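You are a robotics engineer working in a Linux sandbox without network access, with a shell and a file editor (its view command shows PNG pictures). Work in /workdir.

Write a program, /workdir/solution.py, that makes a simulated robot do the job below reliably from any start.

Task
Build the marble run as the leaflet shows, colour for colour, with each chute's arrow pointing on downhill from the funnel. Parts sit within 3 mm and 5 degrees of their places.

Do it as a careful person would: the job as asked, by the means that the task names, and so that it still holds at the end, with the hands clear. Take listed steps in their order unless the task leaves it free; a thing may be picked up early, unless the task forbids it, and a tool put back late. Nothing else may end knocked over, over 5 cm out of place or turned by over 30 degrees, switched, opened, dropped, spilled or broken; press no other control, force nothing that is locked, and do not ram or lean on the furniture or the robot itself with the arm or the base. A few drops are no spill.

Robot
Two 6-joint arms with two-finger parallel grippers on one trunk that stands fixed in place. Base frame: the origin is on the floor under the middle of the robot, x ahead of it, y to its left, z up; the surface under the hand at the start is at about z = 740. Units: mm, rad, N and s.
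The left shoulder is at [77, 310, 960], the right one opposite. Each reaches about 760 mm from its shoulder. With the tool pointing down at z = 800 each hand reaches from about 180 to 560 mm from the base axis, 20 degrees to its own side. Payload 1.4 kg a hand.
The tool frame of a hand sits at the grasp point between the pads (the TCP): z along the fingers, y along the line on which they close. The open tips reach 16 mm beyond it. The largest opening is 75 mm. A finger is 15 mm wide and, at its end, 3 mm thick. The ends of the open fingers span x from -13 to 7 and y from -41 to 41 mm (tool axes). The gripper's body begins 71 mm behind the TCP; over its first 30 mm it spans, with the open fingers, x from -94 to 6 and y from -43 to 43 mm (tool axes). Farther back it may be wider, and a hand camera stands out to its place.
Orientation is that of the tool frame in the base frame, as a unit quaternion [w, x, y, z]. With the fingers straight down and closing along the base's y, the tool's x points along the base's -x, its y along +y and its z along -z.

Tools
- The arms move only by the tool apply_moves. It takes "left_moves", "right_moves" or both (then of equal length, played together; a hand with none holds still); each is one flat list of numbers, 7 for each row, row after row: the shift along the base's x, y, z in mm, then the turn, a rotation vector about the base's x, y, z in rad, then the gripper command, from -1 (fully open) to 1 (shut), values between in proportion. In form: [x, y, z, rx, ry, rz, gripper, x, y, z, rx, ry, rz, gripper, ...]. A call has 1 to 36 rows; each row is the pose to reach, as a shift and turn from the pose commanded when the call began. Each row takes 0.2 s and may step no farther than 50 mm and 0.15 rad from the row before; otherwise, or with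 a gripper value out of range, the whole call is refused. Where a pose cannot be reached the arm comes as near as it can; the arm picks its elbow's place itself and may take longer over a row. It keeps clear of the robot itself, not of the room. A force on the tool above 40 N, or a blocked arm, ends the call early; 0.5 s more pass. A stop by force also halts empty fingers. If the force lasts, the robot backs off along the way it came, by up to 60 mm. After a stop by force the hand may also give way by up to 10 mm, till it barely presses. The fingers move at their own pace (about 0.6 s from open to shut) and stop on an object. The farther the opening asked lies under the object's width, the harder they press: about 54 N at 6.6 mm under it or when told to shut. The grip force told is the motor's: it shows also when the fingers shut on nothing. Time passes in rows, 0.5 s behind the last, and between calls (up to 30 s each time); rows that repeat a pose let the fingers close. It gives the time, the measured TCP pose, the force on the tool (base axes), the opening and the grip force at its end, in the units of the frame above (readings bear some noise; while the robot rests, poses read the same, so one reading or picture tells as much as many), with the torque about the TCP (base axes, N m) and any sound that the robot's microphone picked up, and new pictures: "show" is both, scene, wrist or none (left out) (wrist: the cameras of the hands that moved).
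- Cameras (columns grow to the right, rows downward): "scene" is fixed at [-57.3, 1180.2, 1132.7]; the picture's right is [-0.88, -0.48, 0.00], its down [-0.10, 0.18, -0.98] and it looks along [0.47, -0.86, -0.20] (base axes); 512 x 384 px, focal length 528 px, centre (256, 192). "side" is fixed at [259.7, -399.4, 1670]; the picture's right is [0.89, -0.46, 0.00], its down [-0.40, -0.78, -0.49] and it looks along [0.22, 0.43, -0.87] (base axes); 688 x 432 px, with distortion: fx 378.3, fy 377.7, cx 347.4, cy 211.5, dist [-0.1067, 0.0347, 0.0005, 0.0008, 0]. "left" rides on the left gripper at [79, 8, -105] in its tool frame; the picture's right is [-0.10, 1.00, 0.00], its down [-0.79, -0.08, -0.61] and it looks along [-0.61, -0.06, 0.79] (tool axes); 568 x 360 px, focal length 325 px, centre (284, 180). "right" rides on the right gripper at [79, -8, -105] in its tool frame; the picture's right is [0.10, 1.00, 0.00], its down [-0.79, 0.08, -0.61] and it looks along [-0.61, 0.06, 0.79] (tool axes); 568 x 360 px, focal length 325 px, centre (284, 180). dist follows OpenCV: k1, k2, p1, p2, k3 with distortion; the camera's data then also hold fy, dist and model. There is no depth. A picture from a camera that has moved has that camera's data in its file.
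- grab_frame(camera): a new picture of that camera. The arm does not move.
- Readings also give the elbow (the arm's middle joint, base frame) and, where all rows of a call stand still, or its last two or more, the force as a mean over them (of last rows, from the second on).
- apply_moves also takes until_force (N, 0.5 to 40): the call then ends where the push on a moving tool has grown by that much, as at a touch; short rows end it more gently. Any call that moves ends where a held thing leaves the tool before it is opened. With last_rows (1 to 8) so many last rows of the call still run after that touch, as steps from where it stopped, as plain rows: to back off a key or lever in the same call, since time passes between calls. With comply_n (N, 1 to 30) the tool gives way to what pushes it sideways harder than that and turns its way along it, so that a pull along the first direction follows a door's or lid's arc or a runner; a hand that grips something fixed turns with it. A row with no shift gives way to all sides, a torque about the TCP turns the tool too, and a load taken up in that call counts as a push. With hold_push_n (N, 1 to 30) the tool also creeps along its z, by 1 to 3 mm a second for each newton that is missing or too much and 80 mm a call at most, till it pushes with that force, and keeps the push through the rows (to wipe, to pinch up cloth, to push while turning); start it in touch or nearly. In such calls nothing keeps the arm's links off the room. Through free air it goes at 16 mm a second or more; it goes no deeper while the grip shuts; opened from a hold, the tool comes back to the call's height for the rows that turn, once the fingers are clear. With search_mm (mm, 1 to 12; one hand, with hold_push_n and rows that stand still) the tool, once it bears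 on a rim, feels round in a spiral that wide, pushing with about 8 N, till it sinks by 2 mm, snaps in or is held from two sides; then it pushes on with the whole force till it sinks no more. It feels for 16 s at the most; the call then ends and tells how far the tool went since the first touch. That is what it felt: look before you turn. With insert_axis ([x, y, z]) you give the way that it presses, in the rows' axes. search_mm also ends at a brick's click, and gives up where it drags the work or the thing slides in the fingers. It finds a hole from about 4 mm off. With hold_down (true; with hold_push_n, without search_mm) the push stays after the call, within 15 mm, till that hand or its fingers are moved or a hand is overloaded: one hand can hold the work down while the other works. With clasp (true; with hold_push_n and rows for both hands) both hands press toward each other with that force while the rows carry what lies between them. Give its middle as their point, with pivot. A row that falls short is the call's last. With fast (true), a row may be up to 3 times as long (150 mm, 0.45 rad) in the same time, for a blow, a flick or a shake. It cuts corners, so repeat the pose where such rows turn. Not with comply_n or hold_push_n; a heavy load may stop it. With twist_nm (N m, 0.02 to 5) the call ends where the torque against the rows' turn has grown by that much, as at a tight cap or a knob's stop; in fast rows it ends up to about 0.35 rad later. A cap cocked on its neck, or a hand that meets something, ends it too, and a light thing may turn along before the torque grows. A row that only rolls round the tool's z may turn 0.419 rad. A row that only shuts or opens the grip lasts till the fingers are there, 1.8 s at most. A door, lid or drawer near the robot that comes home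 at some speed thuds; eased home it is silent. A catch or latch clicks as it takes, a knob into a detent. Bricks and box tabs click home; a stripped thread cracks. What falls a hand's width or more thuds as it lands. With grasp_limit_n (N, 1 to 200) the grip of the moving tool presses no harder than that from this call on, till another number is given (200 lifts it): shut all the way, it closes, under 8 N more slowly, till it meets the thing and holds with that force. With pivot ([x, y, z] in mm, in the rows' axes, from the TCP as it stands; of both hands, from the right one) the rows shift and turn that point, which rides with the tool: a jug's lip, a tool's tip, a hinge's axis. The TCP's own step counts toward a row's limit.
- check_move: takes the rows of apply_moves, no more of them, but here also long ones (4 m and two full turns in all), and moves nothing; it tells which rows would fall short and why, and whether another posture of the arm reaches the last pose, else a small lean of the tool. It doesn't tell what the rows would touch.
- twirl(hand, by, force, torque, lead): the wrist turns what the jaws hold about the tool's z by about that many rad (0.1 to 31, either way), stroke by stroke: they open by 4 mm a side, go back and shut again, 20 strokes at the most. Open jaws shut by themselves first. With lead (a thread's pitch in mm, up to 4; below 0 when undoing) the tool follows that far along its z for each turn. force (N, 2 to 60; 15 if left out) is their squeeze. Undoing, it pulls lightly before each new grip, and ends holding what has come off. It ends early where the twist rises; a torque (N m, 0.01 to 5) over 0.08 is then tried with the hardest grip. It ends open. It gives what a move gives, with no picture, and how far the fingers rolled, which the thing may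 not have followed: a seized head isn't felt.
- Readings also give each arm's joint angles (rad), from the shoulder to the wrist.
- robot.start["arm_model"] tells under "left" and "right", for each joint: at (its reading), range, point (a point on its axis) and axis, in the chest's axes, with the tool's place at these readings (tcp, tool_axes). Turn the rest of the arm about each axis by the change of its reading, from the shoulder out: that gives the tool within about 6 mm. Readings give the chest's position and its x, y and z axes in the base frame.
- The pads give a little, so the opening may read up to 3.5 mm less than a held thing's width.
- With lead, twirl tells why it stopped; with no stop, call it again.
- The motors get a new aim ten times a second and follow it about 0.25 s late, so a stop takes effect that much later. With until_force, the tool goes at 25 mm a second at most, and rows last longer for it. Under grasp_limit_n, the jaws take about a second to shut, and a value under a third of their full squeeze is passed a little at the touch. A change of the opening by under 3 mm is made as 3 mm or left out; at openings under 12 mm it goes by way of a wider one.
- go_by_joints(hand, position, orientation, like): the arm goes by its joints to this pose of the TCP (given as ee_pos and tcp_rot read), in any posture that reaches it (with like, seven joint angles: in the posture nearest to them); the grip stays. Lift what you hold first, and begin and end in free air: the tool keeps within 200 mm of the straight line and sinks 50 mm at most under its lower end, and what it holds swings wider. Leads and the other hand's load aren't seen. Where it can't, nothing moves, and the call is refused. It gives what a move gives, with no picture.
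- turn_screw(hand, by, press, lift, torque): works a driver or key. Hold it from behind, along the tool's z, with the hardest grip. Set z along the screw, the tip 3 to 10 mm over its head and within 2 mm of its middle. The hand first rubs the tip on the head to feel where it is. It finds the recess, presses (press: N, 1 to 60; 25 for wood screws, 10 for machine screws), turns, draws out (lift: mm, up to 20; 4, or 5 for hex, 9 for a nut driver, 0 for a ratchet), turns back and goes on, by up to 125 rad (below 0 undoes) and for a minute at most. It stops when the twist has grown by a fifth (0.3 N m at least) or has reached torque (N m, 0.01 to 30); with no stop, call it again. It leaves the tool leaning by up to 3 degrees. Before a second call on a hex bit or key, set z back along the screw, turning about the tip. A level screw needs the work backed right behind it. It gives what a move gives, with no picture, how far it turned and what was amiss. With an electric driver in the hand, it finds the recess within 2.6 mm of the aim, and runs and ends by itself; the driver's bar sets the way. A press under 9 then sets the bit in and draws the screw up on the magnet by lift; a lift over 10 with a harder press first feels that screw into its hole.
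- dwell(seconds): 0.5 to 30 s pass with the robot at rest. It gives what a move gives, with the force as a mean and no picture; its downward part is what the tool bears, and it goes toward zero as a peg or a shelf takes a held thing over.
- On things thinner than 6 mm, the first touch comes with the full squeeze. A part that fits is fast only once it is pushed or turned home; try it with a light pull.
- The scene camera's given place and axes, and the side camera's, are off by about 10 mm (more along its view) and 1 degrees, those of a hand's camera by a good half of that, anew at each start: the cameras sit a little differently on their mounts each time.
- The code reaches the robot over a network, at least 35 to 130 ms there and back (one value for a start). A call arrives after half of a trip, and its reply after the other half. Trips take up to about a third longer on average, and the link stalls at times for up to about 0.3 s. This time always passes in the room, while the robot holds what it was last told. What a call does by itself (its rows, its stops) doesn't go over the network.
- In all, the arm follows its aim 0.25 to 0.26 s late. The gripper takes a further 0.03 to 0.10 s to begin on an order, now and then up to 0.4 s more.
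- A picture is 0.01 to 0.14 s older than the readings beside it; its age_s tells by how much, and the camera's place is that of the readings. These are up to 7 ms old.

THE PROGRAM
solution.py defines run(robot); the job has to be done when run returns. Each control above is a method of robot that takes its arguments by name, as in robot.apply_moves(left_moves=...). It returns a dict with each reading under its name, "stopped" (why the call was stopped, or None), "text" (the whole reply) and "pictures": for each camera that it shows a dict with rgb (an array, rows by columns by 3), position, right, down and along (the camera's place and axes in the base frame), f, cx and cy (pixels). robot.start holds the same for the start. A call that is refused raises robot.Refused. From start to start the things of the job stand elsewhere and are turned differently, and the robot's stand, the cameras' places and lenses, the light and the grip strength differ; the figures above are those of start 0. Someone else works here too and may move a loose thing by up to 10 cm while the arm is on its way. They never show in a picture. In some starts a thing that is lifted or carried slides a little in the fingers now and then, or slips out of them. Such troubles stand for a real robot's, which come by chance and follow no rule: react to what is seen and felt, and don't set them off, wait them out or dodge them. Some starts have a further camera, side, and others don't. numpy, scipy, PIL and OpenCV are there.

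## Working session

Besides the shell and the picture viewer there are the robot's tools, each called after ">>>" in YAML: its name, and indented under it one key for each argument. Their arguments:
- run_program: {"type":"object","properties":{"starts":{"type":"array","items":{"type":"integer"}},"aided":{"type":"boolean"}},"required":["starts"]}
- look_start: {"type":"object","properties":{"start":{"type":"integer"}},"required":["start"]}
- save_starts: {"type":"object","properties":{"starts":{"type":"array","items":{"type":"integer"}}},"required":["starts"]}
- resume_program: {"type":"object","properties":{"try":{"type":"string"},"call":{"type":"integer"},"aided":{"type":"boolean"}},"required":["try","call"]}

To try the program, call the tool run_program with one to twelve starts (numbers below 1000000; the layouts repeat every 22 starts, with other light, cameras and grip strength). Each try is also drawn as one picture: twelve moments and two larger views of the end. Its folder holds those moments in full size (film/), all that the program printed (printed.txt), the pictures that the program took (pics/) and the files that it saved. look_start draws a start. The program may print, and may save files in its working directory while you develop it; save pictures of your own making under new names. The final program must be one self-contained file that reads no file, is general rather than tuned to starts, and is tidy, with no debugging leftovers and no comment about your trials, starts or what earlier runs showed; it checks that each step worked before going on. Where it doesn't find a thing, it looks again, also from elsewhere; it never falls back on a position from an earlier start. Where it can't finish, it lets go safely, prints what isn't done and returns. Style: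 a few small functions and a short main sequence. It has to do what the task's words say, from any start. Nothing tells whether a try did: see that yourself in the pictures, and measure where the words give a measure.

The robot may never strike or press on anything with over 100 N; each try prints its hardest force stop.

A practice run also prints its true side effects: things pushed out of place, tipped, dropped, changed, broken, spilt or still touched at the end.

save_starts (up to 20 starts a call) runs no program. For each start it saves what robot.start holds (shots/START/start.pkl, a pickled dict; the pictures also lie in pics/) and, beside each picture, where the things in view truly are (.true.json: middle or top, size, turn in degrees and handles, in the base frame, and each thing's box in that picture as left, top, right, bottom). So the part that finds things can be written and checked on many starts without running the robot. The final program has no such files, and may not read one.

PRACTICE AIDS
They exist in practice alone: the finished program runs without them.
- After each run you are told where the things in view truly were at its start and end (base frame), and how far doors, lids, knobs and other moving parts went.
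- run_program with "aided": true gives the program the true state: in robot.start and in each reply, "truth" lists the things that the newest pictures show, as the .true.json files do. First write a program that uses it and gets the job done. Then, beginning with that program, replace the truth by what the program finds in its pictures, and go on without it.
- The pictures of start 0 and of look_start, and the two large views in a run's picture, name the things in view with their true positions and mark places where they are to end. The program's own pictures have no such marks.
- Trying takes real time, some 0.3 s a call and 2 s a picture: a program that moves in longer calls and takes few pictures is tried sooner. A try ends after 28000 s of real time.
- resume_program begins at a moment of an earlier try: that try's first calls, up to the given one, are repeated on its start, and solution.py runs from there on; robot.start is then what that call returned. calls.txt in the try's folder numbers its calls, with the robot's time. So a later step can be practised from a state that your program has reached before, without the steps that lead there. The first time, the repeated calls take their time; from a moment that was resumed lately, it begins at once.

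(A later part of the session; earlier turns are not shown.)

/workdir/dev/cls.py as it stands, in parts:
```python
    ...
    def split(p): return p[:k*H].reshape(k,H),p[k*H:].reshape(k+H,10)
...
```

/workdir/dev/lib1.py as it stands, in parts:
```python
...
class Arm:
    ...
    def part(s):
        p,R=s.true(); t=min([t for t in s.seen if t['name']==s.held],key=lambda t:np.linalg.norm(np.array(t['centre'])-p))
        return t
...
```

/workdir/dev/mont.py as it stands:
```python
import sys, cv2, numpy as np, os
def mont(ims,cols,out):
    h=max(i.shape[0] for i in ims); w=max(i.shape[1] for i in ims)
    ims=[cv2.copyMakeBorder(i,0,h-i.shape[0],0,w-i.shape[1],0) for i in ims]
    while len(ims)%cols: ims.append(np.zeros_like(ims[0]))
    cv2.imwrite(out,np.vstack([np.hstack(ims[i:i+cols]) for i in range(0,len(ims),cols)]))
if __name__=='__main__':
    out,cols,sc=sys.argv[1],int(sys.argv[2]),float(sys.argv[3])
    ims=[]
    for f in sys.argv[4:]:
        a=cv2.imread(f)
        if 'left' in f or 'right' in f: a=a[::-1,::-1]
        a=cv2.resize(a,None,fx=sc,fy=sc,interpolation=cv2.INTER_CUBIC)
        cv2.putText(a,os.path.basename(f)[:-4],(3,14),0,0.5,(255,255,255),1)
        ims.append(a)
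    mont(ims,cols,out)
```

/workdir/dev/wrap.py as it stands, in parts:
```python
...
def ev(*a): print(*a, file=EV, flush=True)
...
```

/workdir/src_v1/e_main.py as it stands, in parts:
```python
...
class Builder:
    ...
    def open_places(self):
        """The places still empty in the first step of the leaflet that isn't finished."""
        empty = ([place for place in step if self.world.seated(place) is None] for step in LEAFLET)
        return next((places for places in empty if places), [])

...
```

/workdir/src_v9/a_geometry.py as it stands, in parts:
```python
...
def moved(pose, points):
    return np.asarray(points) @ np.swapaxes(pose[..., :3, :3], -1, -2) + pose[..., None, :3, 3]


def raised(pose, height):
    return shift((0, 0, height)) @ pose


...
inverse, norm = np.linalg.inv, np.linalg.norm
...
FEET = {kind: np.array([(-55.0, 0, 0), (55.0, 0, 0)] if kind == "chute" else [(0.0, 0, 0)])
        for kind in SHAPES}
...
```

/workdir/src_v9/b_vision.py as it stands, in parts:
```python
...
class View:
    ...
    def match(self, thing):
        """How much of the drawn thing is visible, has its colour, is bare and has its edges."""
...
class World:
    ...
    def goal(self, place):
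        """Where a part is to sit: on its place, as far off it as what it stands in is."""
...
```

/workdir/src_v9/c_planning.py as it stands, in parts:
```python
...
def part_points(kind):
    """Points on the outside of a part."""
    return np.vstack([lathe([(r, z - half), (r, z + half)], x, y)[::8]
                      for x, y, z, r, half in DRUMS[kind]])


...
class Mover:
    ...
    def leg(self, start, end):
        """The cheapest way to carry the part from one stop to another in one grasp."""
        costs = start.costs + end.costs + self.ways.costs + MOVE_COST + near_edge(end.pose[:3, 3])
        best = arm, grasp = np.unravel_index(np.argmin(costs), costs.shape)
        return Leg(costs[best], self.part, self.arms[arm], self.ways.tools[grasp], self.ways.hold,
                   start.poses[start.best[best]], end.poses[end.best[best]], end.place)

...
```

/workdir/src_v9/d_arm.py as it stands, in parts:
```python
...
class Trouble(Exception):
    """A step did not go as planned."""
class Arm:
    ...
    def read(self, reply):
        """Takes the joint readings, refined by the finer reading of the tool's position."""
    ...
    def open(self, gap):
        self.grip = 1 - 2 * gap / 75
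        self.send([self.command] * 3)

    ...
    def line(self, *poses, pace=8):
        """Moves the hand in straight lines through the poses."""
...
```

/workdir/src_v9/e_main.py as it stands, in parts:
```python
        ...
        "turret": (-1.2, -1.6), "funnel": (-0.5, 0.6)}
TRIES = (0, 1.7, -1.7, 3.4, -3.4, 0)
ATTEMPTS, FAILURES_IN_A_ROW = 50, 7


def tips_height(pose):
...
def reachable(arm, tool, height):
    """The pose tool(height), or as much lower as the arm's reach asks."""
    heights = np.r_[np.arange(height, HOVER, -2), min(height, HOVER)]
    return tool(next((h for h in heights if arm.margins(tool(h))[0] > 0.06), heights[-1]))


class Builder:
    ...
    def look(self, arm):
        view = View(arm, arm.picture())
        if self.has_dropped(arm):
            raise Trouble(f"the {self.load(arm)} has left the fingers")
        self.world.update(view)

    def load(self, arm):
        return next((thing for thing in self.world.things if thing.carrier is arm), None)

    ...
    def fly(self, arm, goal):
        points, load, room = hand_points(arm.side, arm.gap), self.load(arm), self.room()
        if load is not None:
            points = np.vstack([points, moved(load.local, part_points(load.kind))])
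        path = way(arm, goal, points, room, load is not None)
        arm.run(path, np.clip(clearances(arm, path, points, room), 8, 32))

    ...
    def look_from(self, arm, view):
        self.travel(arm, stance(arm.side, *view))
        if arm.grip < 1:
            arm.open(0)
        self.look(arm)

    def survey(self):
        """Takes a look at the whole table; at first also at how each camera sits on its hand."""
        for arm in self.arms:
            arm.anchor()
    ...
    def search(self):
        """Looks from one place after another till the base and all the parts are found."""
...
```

```bash
cd /workdir; sed -n 420,800p src/b_vision.py
```

```text
def fit(view, scene, subjects, members, prior, reaches, shifts=None):
    """Moves the members (arms and things) so that the subjects' outlines meet their edges in the
    picture: an iterated Kalman update. Returns the members' new covariance."""
    ends = np.cumsum([len(member.change) for member in members])
    for reach in reaches:
        view.draw(scene)
        terms = list(measure(view, subjects, members, reach, shifts))
        change = np.concatenate([member.change for member in members])
        step, posterior = robust_step(terms, prior, change, reach / 4)
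        for member, share in zip(members, np.split(step, ends)):
            member.correct(share)
            member.change = member.change + share
    return posterior


def judged(match):
    return match.area > 150 and match.edges > 12


def shows(match, support=0.5):
    return judged(match) and match.fill > 0.6 and match.support > support


class World:
    """All that is known: the arms' errors and the things' poses, with their joint covariance."""

    def __init__(self, arms):
        self.arms, self.things, self.base, self.pictures = arms, [], None, 0
        self.lost, self.dropped = set(), set()
        self.covariance = block_diag(*[arm.first_spread() for arm in arms])

    def span(self, member):
        members = self.arms + self.things
        start = sum(len(other.change) for other in members[:members.index(member)])
        return slice(start, start + len(member.change))

    def loosen(self, member, covariance):
        self.covariance[self.span(member), self.span(member)] += covariance

    def put(self, thing, pose, covariance, carrier=None):
        """Starts the estimate of a thing afresh."""
        if thing not in self.things:
            self.things.append(thing)
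            self.covariance = np.pad(self.covariance, (0, 6))
        thing.carrier, thing.change = carrier, np.zeros(6)
        thing.local = thing.held = pose if carrier is None else inverse(carrier.pose) @ pose
        self.covariance[self.span(thing)] = self.covariance[:, self.span(thing)] = 0
        self.loosen(thing, covariance)

    def take(self, part, arm, hold, grip):
        """The fingers have closed on a part and have pushed this point of it to their middle."""
        aside = moved(inverse(arm.pose) @ part.pose, [grip])[0, Y]
        part.place, part.hold, part.rim, part.seen = None, hold, TABLE, -1
        self.put(part, shift(-aside * arm.pose[:3, Y]) @ part.pose, ANYHOW, arm)

    def let_go(self, part, place):
        pose = part.pose
        if place:
            self.put(part, turned_like(part.kind, self.goal(place), pose), RELEASED)
        elif upright(pose):
            yaw = np.arctan2(pose[Y, X], pose[X, X])
            self.put(part, shift((*pose[:2, 3], TABLE)) @ turn(Z, yaw), RESTING / 25)
        else:
            self.put(part, on_table(part.kind, pose), RELEASED + RESTING / 25)

    def goal(self, place):
        """Where a part is to sit: on its place, as far off it as what it stands in is."""
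        pose, offsets = self.base.pose @ seat(place), []
        for foot in moved(pose, FEET[place.kind]):
            below = [top - foot for thing in self.things if thing.place is not None
                     for top in moved(thing.pose, FEET[thing.kind] + (0, 0, STOREY))]
            offsets.append(next((offset for offset in below if norm(offset) < 5), np.zeros(3)))
        return shift(np.mean(offsets, 0)) @ pose

    def empty_places(self, colour, kind):
        return [place for place in PLACES if place[:2] == (colour, kind) and not self.seated(place)]

    def adopt(self, view):
        """Counts the parts that are seen to sit in a place as built in."""
        for part in self.loose():
            for place in self.empty_places(part.colour, part.kind):
                goal = turned_like(part.kind, self.goal(place), part.pose)
                if part.seen == self.pictures and near(part.pose, goal, 16, 0.3):
                    part.rim = goal[Z, 3] + SPIGOT
                    pose, match = self.refit(view, part, goal, RELEASED)
                    as_good = match.support > view.match(part).support - 0.1
                    if as_good and in_place(pose, goal, part.kind):
                        self.put(part, pose, SEATED, self.base)
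                        part.place = place

    def forget(self, thing):
        for axis in (0, 1):
            self.covariance = np.delete(self.covariance, self.span(thing), axis)
        self.things.remove(thing)
        self.lost.add((thing.colour, thing.kind))
        if thing.carrier is not None:
            self.dropped.add((thing.colour, thing.kind))

    def tumbled(self, thing):
        """Whether a loose part lies, or may have come down the wrong way up."""
        dropped = (thing.colour, thing.kind) in self.dropped
        return thing in self.loose() and (dropped or not upright(thing.pose))

    def parts(self, colour, kind):
        return [thing for thing in self.things if (thing.colour, thing.kind) == (colour, kind)]

    def missing(self, colour, kind):
        return len(self.parts(colour, kind)) < STOCK[colour, kind]

    def loose(self):
        return [thing for thing in self.things if thing.carrier is None and thing is not self.base]

    def covered(self, part):
        """Whether another part's foot is in or just above one of its tubes."""
        tops = moved(part.pose, FEET[part.kind] + (0, 0, STOREY))
        return any(norm(tops - foot, axis=1).min() < 15
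                   for other in self.things if other is not self.base
                   for foot in moved(other.pose, FEET[other.kind]))

    def complete(self):
        return self.base is not None and len(self.things) > sum(STOCK.values())

    def seated(self, place):
        return next((thing for thing in self.things if thing.place == place), None)

    def update(self, view):
        """Brings all estimates in line with a new picture."""
        self.pictures += 1
        self.age(view.arm)
        view.expect(self.things)
        posterior = self.track(view, 30 if view.arm.located else 72)
        if (self.base is None or self.base_in_doubt(view)) and self.find_base(view):
            posterior = self.track(view, 12)
        if self.base is not None and view.arm.located and self.recheck(view) | self.discover(view):
            posterior = self.fit_all(view, ROUGH_TO_FINE[2:])
        self.covariance = posterior
        self.check_arrows(view)
        self.adopt(view)

    def age(self, arm):
        """Allows for what may have changed since the last picture."""
        self.loosen(arm, arm.drift())
        for member in self.arms + self.things:
            member.change = 0 * member.change
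        for thing in self.things:
            if thing.place is not None:
                self.put(thing, self.base.pose @ seat(thing.place), SEATED, self.base)
            elif thing.carrier is None:
                self.loosen(thing, spread(0.4, 0, 0, 0.004))
            else:
                self.put(thing, thing.carrier.pose @ thing.held, in_fingers(thing), thing.carrier)

    def fit_all(self, view, reaches, shifts=None):
        members = self.arms + self.things
        return fit(view, self.things, self.things, members, self.covariance, reaches, shifts)

    def track(self, view, radius):
        view.draw(self.things)
        standing = [thing for thing in self.things if thing.carrier is not view.arm]
        offset = view.best_shift(standing, radius)
        self.fit_all(view, (8,), {thing: offset * (thing in standing) for thing in self.things})
        return self.fit_all(view, ((20,) if radius > 40 else ()) + ROUGH_TO_FINE)

    def refit(self, view, thing, pose, covariance):
        """The pose and match of one thing, fitted alone from a guess. It is left as it was."""
        before = thing.local, thing.change
        thing.local = pose if thing.carrier is None else inverse(thing.carrier.pose) @ pose
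        thing.change = np.zeros(6)
        scene = self.things + [thing] * (thing not in self.things)
        fit(view, scene, [thing], [thing], covariance, ROUGH_TO_FINE)
        view.draw(scene)
        result = thing.pose, view.match(thing)
        thing.local, thing.change = before
        view.draw(self.things)
        return result

    def base_in_doubt(self, view):
        """Whether the base doesn't show where it is thought to be, though it ought to."""
        view.draw(self.things)
        match = view.match(self.base)
        view.arm.located |= shows(match)
        witnessed = any(shows(view.match(thing), 0.6) for thing in self.things if thing.place)
        excused = witnessed or match.area < 4000 or match.edges < 40
        return not shows(match, 0.35) and not (view.arm.located and excused)

    def find_base(self, view):
        """Searches the whole table for the base; at an arm's first sight of it, also for how far
        its wrist is off its reading. Tells whether it has been found."""
        base, arm, options = self.base or Thing("white", "base", np.eye(4)), view.arm, []
        wrist = arm.first_spread()[3 + WRIST] / JOINT_ERROR[WRIST] ** 2
        for lean in (0,) if arm.located else (-0.1, -0.05, 0, 0.05, 0.1):
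            arm.correct(lean * wrist)
            options.append((*likeliest_base(view), lean))
            arm.correct(-lean * wrist)
        votes, pose, lean = max(options, key=lambda option: option[0])
        if votes < 2 or (arm.located and not shows(self.refit(view, base, pose, RESTING)[1])):
            return False
        arm.correct(lean * wrist)
        arm.change = arm.change + lean * wrist
        self.base, arm.located = base, True
        self.put(base, pose, RESTING)
        return True

    def recheck(self, view):
        """Follows the parts that aren't where they were thought to be, or gives them up."""
        view.draw(self.things)
        changed = False
        for thing, match in [(thing, view.match(thing)) for thing in self.things]:
            if thing.carrier is view.arm:
                changed |= self.follow_load(view, thing, match)
            elif self.tumbled(thing) and judged(match) and self.follow_fallen(view, thing, match):
                changed = True
            elif shows(match, 0.4 if match.fill > 0.85 else 0.5):
                thing.seen = self.pictures
            elif judged(match) and thing is not self.base:
                changed |= self.follow(view, thing, match)
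        return changed

    def follow_load(self, view, part, match):
        """Takes the way a part sits in the fingers anew when it is first seen there or has slid."""
        pose, covariance = part.pose, 9 * in_fingers(part, 0.03)
        if match.support < 0.85 and pose[Z, 3] > part.rim - 5:
            fits = [self.refit(view, part, guess, covariance) for guess in slipped_poses(part)]
            scored = [(better.support - norm(difference(pose, part.pose) * UNLIKELY), pose)
                      for pose, better in fits if better.edges > 0.6 * match.edges]
            score, pose = max(scored, key=lambda entry: entry[0], default=(0, pose))
            if score > match.support + 0.1:
                self.put(part, pose, in_fingers(part), view.arm)
                return True
        if part.seen < 0:
            part.held = part.local
        part.seen = self.pictures
        return False

    def follow_fallen(self, view, part, match):
        """Takes another way for a fallen part to lie if that fits the picture clearly better."""
        fits = [self.refit(view, part, guess, RESTING) for guess in lookalike_poses(part)]
        pose, better = max(fits, key=lambda fit: fit[1].support * fit[1].fill * shows(fit[1]))
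        if not shows(better, max(0.6, match.support + 0.08)) or better.edges < 0.7 * match.edges:
            return False
        self.put(part, pose, RESTING)
        part.seen = self.pictures
        return True

    def follow(self, view, thing, match):
        """Seeks a part near where it should be; forgets it if the picture shows it isn't there."""
        resting = thing.carrier is None and (thing.pose[Z, Z] > 0.99 or not upright(thing.pose))
        free = match.share > 0.4 and match.edges > 40 and not self.covered(thing)
        for covariance in [RESTING] * int(resting) + [ANYHOW] * int(free):
            pose, better = self.refit(view, thing, thing.pose, covariance)
            sunk = thing.place is not None and pose[Z, 3] < thing.pose[Z, 3] - 4
            clearer = shows(better, max(0.65, match.support + 0.3))
            if clearer and better.edges > 0.6 * match.edges and not sunk:
                if thing.place and not in_place(pose, self.goal(thing.place), thing.kind):
                    thing.place, thing.carrier, thing.rim = None, None, TABLE
                self.put(thing, pose, covariance, thing.carrier)
                thing.seen = self.pictures
                return True
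        gone = match.bare > 0.45 and match.fill < 0.3 and match.share > 0.15
        wrong = match.share > 0.6 and match.fill < 0.8 and thing.carrier is None
        if match.support < 0.3 and (gone or wrong):
            self.forget(thing)
            return True
        return False

    def discover(self, view):
        """Looks for parts in the patches of colour that no known thing accounts for."""
        changed = False
        view.draw(self.things)
        for colour in sorted({colour for colour, _ in STOCK}):
            image = view.unexplained(colour)
            _, blobs, stats, middles = cv2.connectedComponentsWithStats(np.uint8(image > 0))
            for blob in 1 + np.argsort(-stats[1:, cv2.CC_STAT_AREA])[:5]:
                spot = view.on_level(middles[blob], TABLE + 28)
                if spot is None or norm(spot[:2]) > 900:
                    continue
                area = (image[blobs == blob] > 0).sum()
                if area * (norm(spot - view.camera[:3, 3]) / FOCAL) ** 2 > 600 and area > 120:
                    changed |= self.identify(view, colour, image, spot)
                    view.draw(self.things)
                    image = view.unexplained(colour)
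        return changed

    def hypotheses(self, view, colour, image, spot):
        """What a patch may be, the likelier first: kinds with their poses, and a covariance."""
        kinds = [kind for shade, kind in STOCK if shade == colour]
        missing = [kind for kind in kinds if self.missing(colour, kind)]
        yield [(kind, pose) for kind in kinds
               for pose in guesses(view, kind, np.eye(4), image, spot)], RESTING
        built_in = [(kind, self.goal(place)) for kind in missing
                    for place in self.empty_places(colour, kind)]
        yield [(kind, pose) for kind, pose in built_in
               if view.votes(image, pose[None], core_points(kind))[0] > 0.3], ANYHOW / 25
        fallen = [(kind, pose) for kind in missing if (colour, kind) in self.lost
                  for attitude in FALLEN[kind]
                  for pose in guesses(view, kind, attitude, image, spot)]
        yield fallen, RESTING
        yield fallen, ANYHOW / 9

    def identify(self, view, colour, image, spot):
        """Takes in the part that best explains a patch of colour, if one does."""
        for choices, covariance in self.hypotheses(view, colour, image, spot):
            found = []
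            for kind, guess in choices:
                thing = Thing(colour, kind, np.eye(4))
                pose, match = self.refit(view, thing, guess, covariance)
                if shows(match, 0.6 if self.missing(colour, kind) else 0.75) and match.edges > 20:
                    score = match.support ** 2 * match.fill * match.edges ** 0.5
                    found.append((score, thing, pose, match))
            if found:
                _, thing, pose, match = max(found, key=lambda entry: entry[0])
                clear = match.share > (0.65 if upright(pose) else 0.85)
                return clear and self.admit(thing, pose, covariance)
        return False

    def admit(self, thing, pose, covariance):
        """Takes in a new part, in place of the one longest unseen if its stock is complete."""
        if not self.missing(thing.colour, thing.kind):
            stale = [other for other in self.parts(thing.colour, thing.kind)
                     if other in self.loose() and other.seen < self.pictures]
            if not stale:
                return False
            self.forget(min(stale, key=lambda other: other.seen))
        self.put(thing, pose, covariance)
        thing.seen = self.pictures
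        return True

    def check_arrows(self, view):
        """Gathers evidence on which way the troughs of the loose chutes slope."""
        chutes = [part for part in self.loose() if part.kind == "chute" and part.pose[Z, Z] > 0.9]
        for sign in (1, -1):
            view.draw(self.things)
            for chute in chutes:
                match = view.match(chute)
                chute.arrow += sign * match.support * match.edges
            for chute in chutes:
                chute.local = chute.local @ turn(Z, np.pi)
        for chute in chutes:
            if chute.arrow < 0:
                chute.arrow = -chute.arrow
                self.put(chute, chute.pose @ turn(Z, np.pi), RESTING)


def likeliest_base(view):
    """The most votes that the sockets' and the tray's colours give a pose, and that pose."""
    poses = (shift(grid(np.arange(400, 800, 12), np.arange(-300, 300, 12), (TABLE,)))[:, None]
             @ turn(Z, np.radians(np.arange(0, 360, 10)))).reshape(-1, 4, 4)
    maps = np.where(view.hidden, 0, 2 * view.shades - 1).astype(np.float32)
    marks = [(SHADE[name], lathe([(11, 20)], *at)[::12]) for name, at in SOCKETS.items()]
    marks.append((SHADE["pale"], grid((-80, 0, 80), (-80, 0, 80), (6,))))
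    votes = sum(view.votes(maps[shade], poses, points) for shade, points in marks)
    return votes.max(), poses[votes.argmax()]


@lru_cache(None)
def core_points(kind):
    return np.vstack([lathe([(0.8 * r, z)], x, y)[::8] for x, y, z, r, _ in DRUMS[kind]])


def guesses(view, kind, attitude, image, spot):
    """The likeliest poses near a spot for a part in this attitude, either way round."""
    symmetric = kind != "chute" and abs(attitude[Z, Z]) > 0.99
    yaws = np.radians(np.arange(0, 1 if symmetric else 360, 10))
    centred = on_table(kind, attitude @ shift((0, 0, -29)))
    offsets = np.arange(-60, 61, 4 if symmetric else 6)
    spots = grid(offsets + spot[X], offsets + spot[Y], (0,))
    poses = shift(spots)[:, None] @ turn(Z, yaws) @ centred
    votes = view.votes(image, poses.reshape(-1, 4, 4), core_points(kind)).reshape(poses.shape[:2])
    best, yaw = np.unravel_index(votes.argmax(), votes.shape)
    if votes.max() < 0.45:
        return []
    return [poses[best, yaw]] + ([] if symmetric else [poses[best, (yaw + 18) % 36]])


def in_place(pose, goal, kind):
    """Whether a part at this pose has gone all the way down into its place."""
    off = moved(inverse(goal) @ pose, FEET[kind]) - FEET[kind]
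    return (-6 < off[:, Z].min() and off[:, Z].max() < 2.4 and norm(off[:, :2], axis=1).max() < 5
            and pose[Z, Z] > np.cos(0.06))
```

```bash
cd /workdir; python - <<'E'
import re,glob,collections
for f in sorted(glob.glob('runs/0[23]*_start*/ev.txt')):
    out=[]
    for l in open(f):
        if not l.startswith('  look'): continue
        for m in re.finditer(r'\?(\w+ \w+) a(\d+) v([\d.]+) f([\d.]+) s([\d.]+)',l):
            n,a,v,fl,s=m.group(1),int(m.group(2)),*map(float,m.groups()[2:])
            if fl<0.2 and s<0.3 and v>0.15 and a>600 and 'base' not in n: out.append('%s:%s a%d v%.2f f%.2f s%.2f'%(l.split()[1],n,a,v,fl,s))
    if out: print(f[5:-7],len(out),'; '.join(out[:4]))
E
ls runs | wc -l
```

```text
028_start62 5 179:teal chute a3523 v0.63 f0.00 s0.00; 179:pink turret a10188 v1.00 f0.00 s0.00; 180:teal chute a3701 v0.67 f0.00 s0.00; 180:pink turret a10188 v1.00 f0.00 s0.00
036_start2003 17 75:yellow column a2417 v0.21 f0.05 s0.00; 76:yellow column a2459 v0.33 f0.00 s0.19; 77:yellow column a2244 v1.00 f0.03 s0.00; 78:yellow column a1488 v1.00 f0.02 s0.00
151
```

```bash
cd /workdir; python - <<'E'
import re,glob,collections
rows=[]
for f in sorted(glob.glob('runs/0[123]*_start*/ev.txt')):
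    cur=None
    for l in open(f):
        if l.startswith('PLAN'): cur=l; first=True
        m=re.search(r'held s([\d.]+) chg ([\d.]+)mm ([\d.]+)deg',l)
        if m and cur:
            if float(m.group(3))>6 and 'tilt' not in cur: print(f[5:-7],l.split()[1],'first' if first else '',re.sub(r'PLAN t\d+ call \d+ ','',cur.strip())[:75],m.group(0))
            first=False
E
```

```text
020_start1 39 first yellow column(489,-338,740) right cost 9 pitch 31 z 51 to [532.2  12.1 760. held s0.74 chg 1.6mm 11.5deg
021_start1 61  teal chute(626,-193,740) right cost 10 pitch 27 z 43 to [ 510. -360.  740.] held s0.96 chg 25.5mm 25.4deg
021_start2 67  teal chute(581,-225,739) right cost 19 pitch 54 z 40 to [557.6  61.7 808.5] held s0.80 chg 9.7mm 7.8deg
021_start4 106  teal chute(539,-299,740) right cost 10 pitch 27 z 43 to [513.6  32.3 808.8] held s0.93 chg 15.7mm 9.7deg
022_start3 79 first teal chute(488,-330,739) right cost 9 pitch 27 z 43 to [523.8  47.1 808.6]  held s0.84 chg 12.6mm 10.5deg
022_start5 107 first teal chute(610,-200,739) right cost 10 pitch 27 z 43 to [ 490. -120.  740.] held s0.90 chg 7.5mm 7.4deg
022_start5 114 first teal chute(488,-117,738) right cost 10 pitch 36 z 43 to [596.4  35.1 808.2] held s0.65 chg 15.2mm 11.1deg
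022_start6 28 first yellow column(428,-270,740) right cost 9 pitch 31 z 51 to [559.3  12.8 760. held s0.94 chg 3.4mm 9.5deg
022_start6 89 first teal chute(490,-330,741) right cost 10 pitch 36 z 43 to [581.4  65.9 808.3] held s0.83 chg 10.3mm 7.6deg
022_start6 132 first orange chute(494,270,741) right cost 11 pitch 54 z 40 to [684.9  27.4 904.1 held s0.93 chg 12.6mm 9.2deg
022_start7 74 first teal chute(490,-301,739) right cost 9 pitch 27 z 43 to [495.3  67.3 808.4]  held s0.99 chg 15.7mm 12.4deg
023_start13 77 first teal chute(489,-120,740) right cost 10 pitch 27 z 43 to [529.6  13.4 808. ] held s0.77 chg 13.7mm 10.8deg
023_start8 89 first teal chute(551,-330,738) right cost 9 pitch 27 z 43 to [507.   35.2 808.3]  held s1.00 chg 14.3mm 10.4deg
023_start9 69  teal chute(619,-203,739) right cost 11 pitch 27 z 43 to [ 490. -330.  740.] held s0.78 chg 42.9mm 38.3deg
023_start9 75 first teal chute(485,-331,742) right cost 10 pitch 36 z 43 to [552.   52.3 808.4] held s0.86 chg 13.5mm 8.9deg
027_start8 85 first teal chute(457,-330,740) right cost 10 pitch 27 z 53 to [504.1  36.  808.3] held s0.99 chg 10.0mm 6.1deg
028_start44 27 first yellow column(472,-293,740) right cost 9 pitch 31 z 51 to [518.2 -10.8 760. held s0.89 chg 3.6mm 10.1deg
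028_start55 25 first yellow column(451,-261,740) right cost 9 pitch 31 z 51 to [528.8 -10.1 760. held s0.88 chg 2.7mm 7.0deg
028_start58 84 first teal chute(493,-300,739) right cost 11 pitch 36 z 53 to [533.5  43.7 808.3] held s0.89 chg 10.3mm 6.8deg
028_start65 64 first teal chute(611,-251,739) right cost 10 pitch 36 z 53 to [490. 150. 740.] No held s0.95 chg 11.2mm 6.7deg
029_start66 74  teal chute(490,-330,739) right cost 12 pitch 18 z 54 to [501.4  46.1 808.4] held s0.97 chg 35.0mm 34.9deg
030_start81 127 first yellow funnel(661,106,739) left cost 10 pitch 54 z 63 to [571.9 -36.8 952.3 held s0.79 chg 5.9mm 7.7deg
030_start85 137 first yellow funnel(705,293,739) left cost 10 pitch 48 z 64 to [592.9 122.8 952.3 held s0.85 chg 5.0mm 6.4deg
031_start91 96  purple chute(536,-196,740) right cost 10 pitch 27 z 43 to [530.   -4.1 856. held s0.97 chg 22.5mm 21.2deg
031_start99 113  purple chute(544,-215,740) right cost 10 pitch 27 z 43 to [542.5  -6.5 856. held s0.95 chg 9.8mm 8.0deg
032_start85 130 first yellow funnel(704,292,739) left cost 10 pitch 48 z 64 to [590.7 122.2 952.7 held s0.79 chg 5.2mm 7.3deg
035_start1104 145 first yellow funnel(685,274,739) left cost 10 pitch 52 z 63 to [593.  101.6 952.3 held s0.82 chg 7.6mm 6.3deg
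036_start2003 70  teal chute(460,-60,739) left cost 10 pitch 27 z 53 to [529.9  61.4 808.1] ( held s0.97 chg 40.4mm 29.8deg
036_start2005 98  orange chute(624,293,739) left cost 11 pitch 45 z 59 to [601.5  29.8 904.1] held s0.96 chg 12.8mm 7.6deg
036_start2007 136 first yellow funnel(711,196,739) left cost 10 pitch 54 z 63 to [611.2  45.5 952.2 held s0.78 chg 8.1mm 6.9deg
```

```bash
cd /workdir; grep -v "^    move" runs/028_start62/ev.txt | grep -n -A8 -B8 "look 179" | cut -c1-240; python dev/mont.py tmp/m.png 3 0.8 runs/028_start62/v178.jpg runs/028_start62/v179.jpg runs/028_start62/v180.jpg
```

```text
275-   ! call 517 None ['stops so far: 1']
276-TROUBLE stopped in row 1 (left hand): the arm was blocked (hand on something outside); the commanded pose is now the measured one
277-PLAN t924 call 517 pink turret(605,-21,858 tilt17) left cost 12 pitch 56 z 32 to [610.  30. 740.] None margins 0.81 1.02
278-   ! call 518 None ['stops so far: 1']
279-   ! call 519 None ['stops so far: 1']
280-  look 178 (call 519) l 0.6s corr [-1.4  1.3  2.3] 0.3deg -yellow column(644,-167,759) ?white base a14647 v0.79 f0.28 s0.11 ?teal chute a3529 v0.65 f0.56 s0.02 ?pink turret a9383 v0.99 f0.45 s0.24 held s0.24 chg 1.2mm 0.7deg viserr [-12
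281-   ! call 520 None ['stops so far: 1']
282-   ! call 521 None ['stops so far: 1']
283:  look 179 (call 521) l 0.3s corr [0. 0. 0.] 0.0deg ?white base a15323 v0.82 f0.27 s0.00 ?teal chute a3523 v0.63 f0.00 s0.00 ?pink turret a10188 v1.00 f0.00 s0.00 held s0.00 chg 0.9mm 0.4deg viserr [-120.   -69.2   11.3]
284-   ! call 522 None ['stops so far: 1']
285-   ! call 523 None ['stops so far: 1']
286-  look 180 (call 523) l 0.3s corr [0. 0. 0.] 0.0deg ?white base a15122 v0.82 f0.27 s0.00 ?teal chute a3701 v0.67 f0.00 s0.00 ?pink turret a10188 v1.00 f0.00 s0.00 held s0.00 chg 0.0mm 0.0deg viserr [-122.1  -68.5   10.7]
287-   ! call 524 None ['stops so far: 1']
288-   ! call 525 None ['stops so far: 1']
289-  look 181 (call 525) l 0.3s corr [0. 0. 0.] 0.0deg -pink turret(621,27,740) ?white base a17059 v0.98 f0.26 s0.00 ?teal chute a1873 v0.22 f0.00 s0.00
290-   ! call 526 None ['stops so far: 1']
291-   CARRIED pink turret(621,27,740) staged 
```

View /workdir/tmp/m.png

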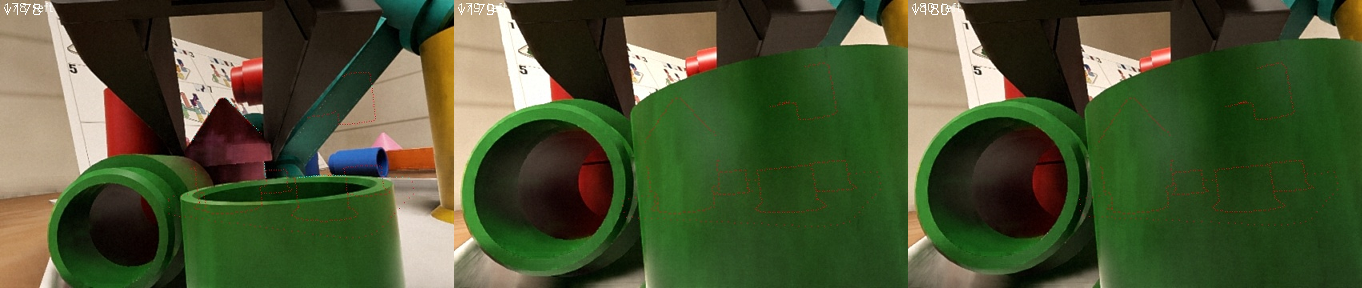

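```bash
cd /workdir; python - <<'E'
import re,glob,collections
for f in sorted(glob.glob('runs/0[23]*_start*/ev.txt')):
    out=[]
    for l in open(f):
        if not l.startswith('  look'): continue
        for m in re.finditer(r'\?(\w+ \w+) a(\d+) v([\d.]+) f([\d.]+) s([\d.]+)',l):
            n,a,v,fl,s=m.group(1),int(m.group(2)),*map(float,m.groups()[2:])
            if fl<0.3 and s<0.3 and v>0.12 and 'base' not in n: out.append('%s:%s a%d v%.2f f%.2f s%.2f'%(l.split()[1],n,a,v,fl,s))
    if out: print(f[5:-7],len(out),'; '.join(out[:4]))
E
python - <<'E'
import re
p='/workdir/src/b_vision.py'; s=open(p).read()
old="        gone = match.bare > 0.45 and match.fill < 0.3 and match.share > 0.15\n"
new="        gone = match.fill < (0.3 if match.bare > 0.45 else 0.15) and match.share > 0.15\n"
assert old in s; open(p,'w').write(s.replace(old,new))
p='/workdir/src/e_main.py'; s=open(p).read()
old="""            points = np.vstack([points, moved(load.local, part_points(load.kind))])
"""
new="""            hanging = inverse(arm.pose) @ raised(load.pose, -DROOP * (load.kind == "chute"))
            points = np.vstack([points, moved(hanging, part_points(load.kind))])
"""
assert old in s; s=s.replace(old,new)
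old="""TRIES = (0, 1.7, -1.7, 3.4, -3.4, 0)
"""
new="""TRIES = (0, 1.7, -1.7, 3.4, -3.4, 0)
# The room left under a carried chute for its free end, which sinks if it turns in the fingers.
DROOP = 15
"""
assert old in s; s=s.replace(old,new)
old="""            self.look(arm)
            feet = moved(inverse(self.world.goal(leg.place)) @ part.pose, FEET[part.kind])
"""
new="""            self.look(arm)
            if leg.place not in self.planner.open_places():
                raise Trouble(f"the run is not ready for the {part}")
            feet = moved(inverse(self.world.goal(leg.place)) @ part.pose, FEET[part.kind])
"""
assert old in s; s=s.replace(old,new)
open(p,'w').write(s)
E
grep -n "open_places" src/*.py
```

```text
028_start62 5 179:teal chute a3523 v0.63 f0.00 s0.00; 179:pink turret a10188 v1.00 f0.00 s0.00; 180:teal chute a3701 v0.67 f0.00 s0.00; 180:pink turret a10188 v1.00 f0.00 s0.00
036_start2003 20 75:yellow column a2417 v0.21 f0.05 s0.00; 76:yellow column a2459 v0.33 f0.00 s0.19; 76:green column a3054 v0.33 f0.28 s0.13; 77:yellow column a2244 v1.00 f0.03 s0.00
src/c_planning.py:270:    def open_places(self):
src/c_planning.py:276:        perches = [(self.world.goal(other), other) for other in self.open_places()
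src/c_planning.py:324:        routes = (self.legs_for(place) for place in self.open_places())
src/c_planning.py:354:        stops = [mover.stop(self.world.goal(place), place) for place in self.open_places()
src/e_main.py:240:            if leg.place not in self.planner.open_places():
src/e_main.py:302:        return not self.planner.open_places()
src/e_main.py:307:        due = planner.open_places() == LEAFLET[2] and not self.base_pulled
src/e_main.py:326:                if not self.planner.open_places() and self.inspect():
```

```bash
cd /workdir; python - <<'E'
p='/workdir/src/e_main.py'; s=open(p).read()
old="""            if leg.place not in self.planner.open_places():
                raise Trouble(f"the run is not ready for the {part}")
            feet = moved(inverse(self.world.goal(leg.place)) @ part.pose, FEET[part.kind])
            if feet[:, Z].max() < 5:
                return
            arm.line(reachable(arm, lambda lift: raised(arm.pose, lift), 16))
        raise Trouble(f"the {part} does not go down")
"""
new="""            feet = moved(inverse(self.world.goal(leg.place)) @ part.pose, FEET[part.kind])
            due = leg.place in self.planner.open_places()
            if due and feet[:, Z].max() < 5:
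                return
            arm.line(reachable(arm, lambda lift: raised(arm.pose, lift), 16))
            if not due:
                raise Trouble(f"a part that goes before the {part} is missing")
        raise Trouble(f"the {part} does not go down")
"""
assert old in s; s=s.replace(old,new)
open(p,'w').write(s)
E
cat dev/mk.sh; cat dev/vs.py | head -60; cat dev/fin3.py; grep -n "TOWED\|white base(.*)>" runs/036_start2003/ev.txt | cut -c1-200; python - <<'E'
import pickle
L=pickle.load(open('/workdir/runs/036_start2003/log.pkl','rb')); last=None
for c,(n,kw,o) in enumerate(L):
    for u in o.get('truth') or []:
        if 'base' in u['name'] and o.get('pictures'):
            k=(tuple(u['centre']),u['yaw'])
            if last is None or abs(k[0][0]-last[0][0])+abs(k[0][1]-last[0][1])>1: print(c,k); last=k
E
```

```text
#!/bin/sh
cd /workdir && cat src/*.py dev/wrap.py > solution.py && python -m py_compile solution.py && (python -m pyflakes solution.py 2>/dev/null | head)
"""vs.py [-v] runs...: insertion errors (range, side, height, yaw) in open-loop replay, two processes."""
import sys; sys.path.insert(0,'dev')
from vr import *
from multiprocessing import Pool
def one(src):
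    N=[]; w,v,S=replay(src,say=lambda *a:N.append(' '.join(map(str,a)))); G={}
    for r in S['ins']: G.setdefault(r[:3],[]).append(r[3:])
    return src,[(k,g[0][0],np.mean(g,0)[1:]) for k,g in G.items()],N,len(w.things),sum(t.place is not None for t in w.things)
if __name__=='__main__':
    V='-v' in sys.argv; Nn='-n' in sys.argv; R=Pool(2).map(one,[a for a in sys.argv[1:] if a[0]!='-'],1); A=[]
    for src,rows,N,nt,ns in R:
        if V:
            print(src[5:],nt,ns,len(N))
            for h in 'lr': print('  ',h,' '.join('%s%d/p%d:%.1f,%.1f,%.1f%s'%(k[2][:2],n,e[4],*e[:3],',y%.1f'%e[3] if k[2]=='chute' else '') for k,n,e in rows if k[1]==h))
        if Nn: print('%s %d %d'%(src[5:],nt,ns),*[x[:110] for i,x in enumerate(N) if not i or x.split()[2:5]!=N[i-1].split()[2:5]][:12],sep='\n   ' if N else ' ')
        A+=[(k[2],*e) for k,n,e in rows]
    np.set_printoptions(precision=2)
    for kind in SHAPES:
        E=np.array([a[1:5] for a in A if a[0]==kind])
        if len(E): print(kind,len(E),'mean',E.mean(0),'rms',np.sqrt((E**2).mean(0)),'max',abs(E).max(0))
    print('notes',sum(len(r[2]) for r in R),'held',sum('held' in n for r in R for n in r[2]),'false',sum('FALSE' in n or 'UNSEAT' in n for r in R for n in r[2]))
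"""fin3.py runs...: offsets (outward, inboard) of a part before and after release, and at the end, against the base as fitted to its columns."""
import sys,glob,pickle,re,collections
exec(open('src/a_geometry.py').read()); np.set_printoptions(precision=2,suppress=True,linewidth=220)
def base_of(T):
    b=[u for u in T if 'base' in u['name']]
    if not b: return None
    b=b[0]; B=shift((*b['centre'][:2],740))@turn(Z,np.radians(b['yaw'])); rows=[(1,0,0),(0,1,0),(0,0,33)]; rhs=[0,0,0]
    for p in LEAFLET[0]:
        u=find(T,B,p)
        if u is not None:
            r=(B@seat(p))[:2,3]-B[:2,3]; rows+=[(.7,0,-.7*r[1]),(0,.7,.7*r[0])]; rhs+=list(.7*u[0][:2])
    x=np.linalg.lstsq(np.array(rows,float),np.array(rhs,float),rcond=None)[0]
    return shift((x[0],x[1],0))@B@turn(Z,x[2])
def find(T,B,p):
    c=moved(B@seat(p),[(0,0,28 if p.kind in('turret','funnel') else 29)])[0]
    u=min((u for u in T if u['name']==p.colour+' '+p.kind),key=lambda u:norm(u['centre']-c),default=None)
    return None if u is None or norm(u['centre']-c)>9 else (u['centre']-c,u['tilt'],c)
G=collections.defaultdict(list)
for r in [a for a in sys.argv[1:] if a[0]!='-']:
    L=pickle.load(open(r+'/log.pkl','rb')); E=pickle.load(open(r+'/events.pkl','rb')); end=max([o['truth'] for _,_,o in L if o.get('truth')][-2:][::-1],key=len)
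    for i,e in enumerate(E):
        if e[0]=='let_go' and e[3]:
            p=Place(*e[3]); nxt=next(x[1] for x in E[i+1:] if x[0]=='look'); row=[]
            for T in (L[e[1]][2].get('truth',[]),L[nxt][2].get('truth',[]),end):
                B=base_of(T); u=B is not None and find(T,B,p)
                if not u: row+=[np.nan]*3; continue
                o=unit((u[2]-shoulder(e[2]))[:2]); row+=[u[0][:2]@o,(o[1]*u[0][0]-o[0]*u[0][1])*SIDES[e[2]],u[1]]
            G[p].append(row+[e[2]=='left'])
for p in PLACES:
    a=np.array(G[p]); m=np.nanmean(a,0); s=np.nanstd(a,0); d=np.sort(np.nan_to_num(norm(a[:,6:8],axis=1)))
    print('%-6s %-6s %d left %.1f'%(p.colour,p.kind,p.storey,m[9]),'held',m[:3],s[:2],'free',m[3:5],'end',m[6:8],s[6:8],'worst',d[-3:].round(1))
8:  look 3 (call 12) r 0.6s corr [  5.5 -18.7  -5.9] 6.8deg +orange chute(613,294,739) +pink turret(545,275,740) +teal chute(629,-190,740) ~white base(606,36,740)>white base(606,42,740) ~pink turret(4
165:   TOWED white base(577,37,740) yaw -117 strain 638
277:  look 103 (call 266) r 1.2s corr [ 2.   6.1 -6.2] 1.2deg ~white base(575,27,740)>white base(567,15,740) ~blue column(605,-43,760)>blue column(603,-54,760) ~blue column(605,-44,808)>blue column(60
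0 ((603.0, 48.0, 755.0), -114.0)
149 ((597.0, 47.0, 755.0), -115.0)
151 ((585.0, 44.0, 755.0), -116.0)
153 ((574.0, 42.0, 755.0), -117.0)
243 ((570.0, 29.0, 755.0), -113.0)
245 ((564.0, 19.0, 755.0), -111.0)
247 ((560.0, 14.0, 755.0), -110.0)
249 ((556.0, 6.0, 755.0), -108.0)
```

```bash
cd /workdir; export OPENBLAS_NUM_THREADS=1; time python dev/vs.py -n runs/036_start{1118,2001,2002,2004,2005,2006,2007} runs/031_start9[0-9] 2>&1 | tail -50 | cut -c1-160; sh dev/mk.sh; cp -r src src_v10
```

```text
036_start1118 15 14
036_start2001 15 14
036_start2002 15 14
036_start2004 15 14
   138 l held yellow funnel err [-2.5  1.1 -2.6] tilt 0/3
036_start2005 15 14
   3 r ARROW orange chute 1
036_start2006 15 14
036_start2007 15 14
031_start90 15 14
   143 l held yellow funnel err [-1.6 -1.1 -2.7] tilt 1/1
031_start91 15 14
   2 l FALSE +teal chute(631,-198,739) d35
   3 r ARROW teal chute 5
031_start92 15 14
   77 r UNSEATED yellow column(493,-15,762 tilt12)
   79 r askew yellow column(493,-15,762 tilt11)
   100 l held orange chute err [ 3.3 -2.4 -2.9] tilt 1/1
031_start93 15 14
   102 l held orange chute err [-1.3 -0.2 -3. ] tilt 0/1
   135 l held yellow funnel err [-0.8 -1.1 -2.6] tilt 0/1
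031_start94 15 14
   157 l held yellow funnel err [ 0.9  0.4 -2.8] tilt 1/0
031_start95 15 14
031_start96 15 14
   78 r held teal chute err [-0.4  1.9  3. ] tilt 1/1
031_start97 15 14
031_start98 15 14
   79 r ARROW teal chute 0
031_start99 15 14
   107 r held red column err [ 1.1  0.1 -2.8] tilt 2/2
column 118 mean [-0.29 -0.1  -0.52  0.  ] rms [1.49 0.45 0.7  0.  ] max [3.31 1.09 1.67 0.  ]
turret 51 mean [-1.   -0.18  0.28  0.  ] rms [1.28 0.51 0.55 0.  ] max [3.97 1.48 1.56 0.  ]
funnel 17 mean [ 0.01 -0.13 -1.43  0.  ] rms [1.19 0.48 1.65 0.  ] max [2.59 1.22 3.01 0.  ]
chute 50 mean [-0.29  0.16 -0.11 -0.2 ] rms [1.01 0.33 0.59 0.47] max [2.85 1.01 1.31 1.22]
notes 40 held 22 false 2
real	6m10.661s
user	11m27.662s
sys	0m2.381s
```

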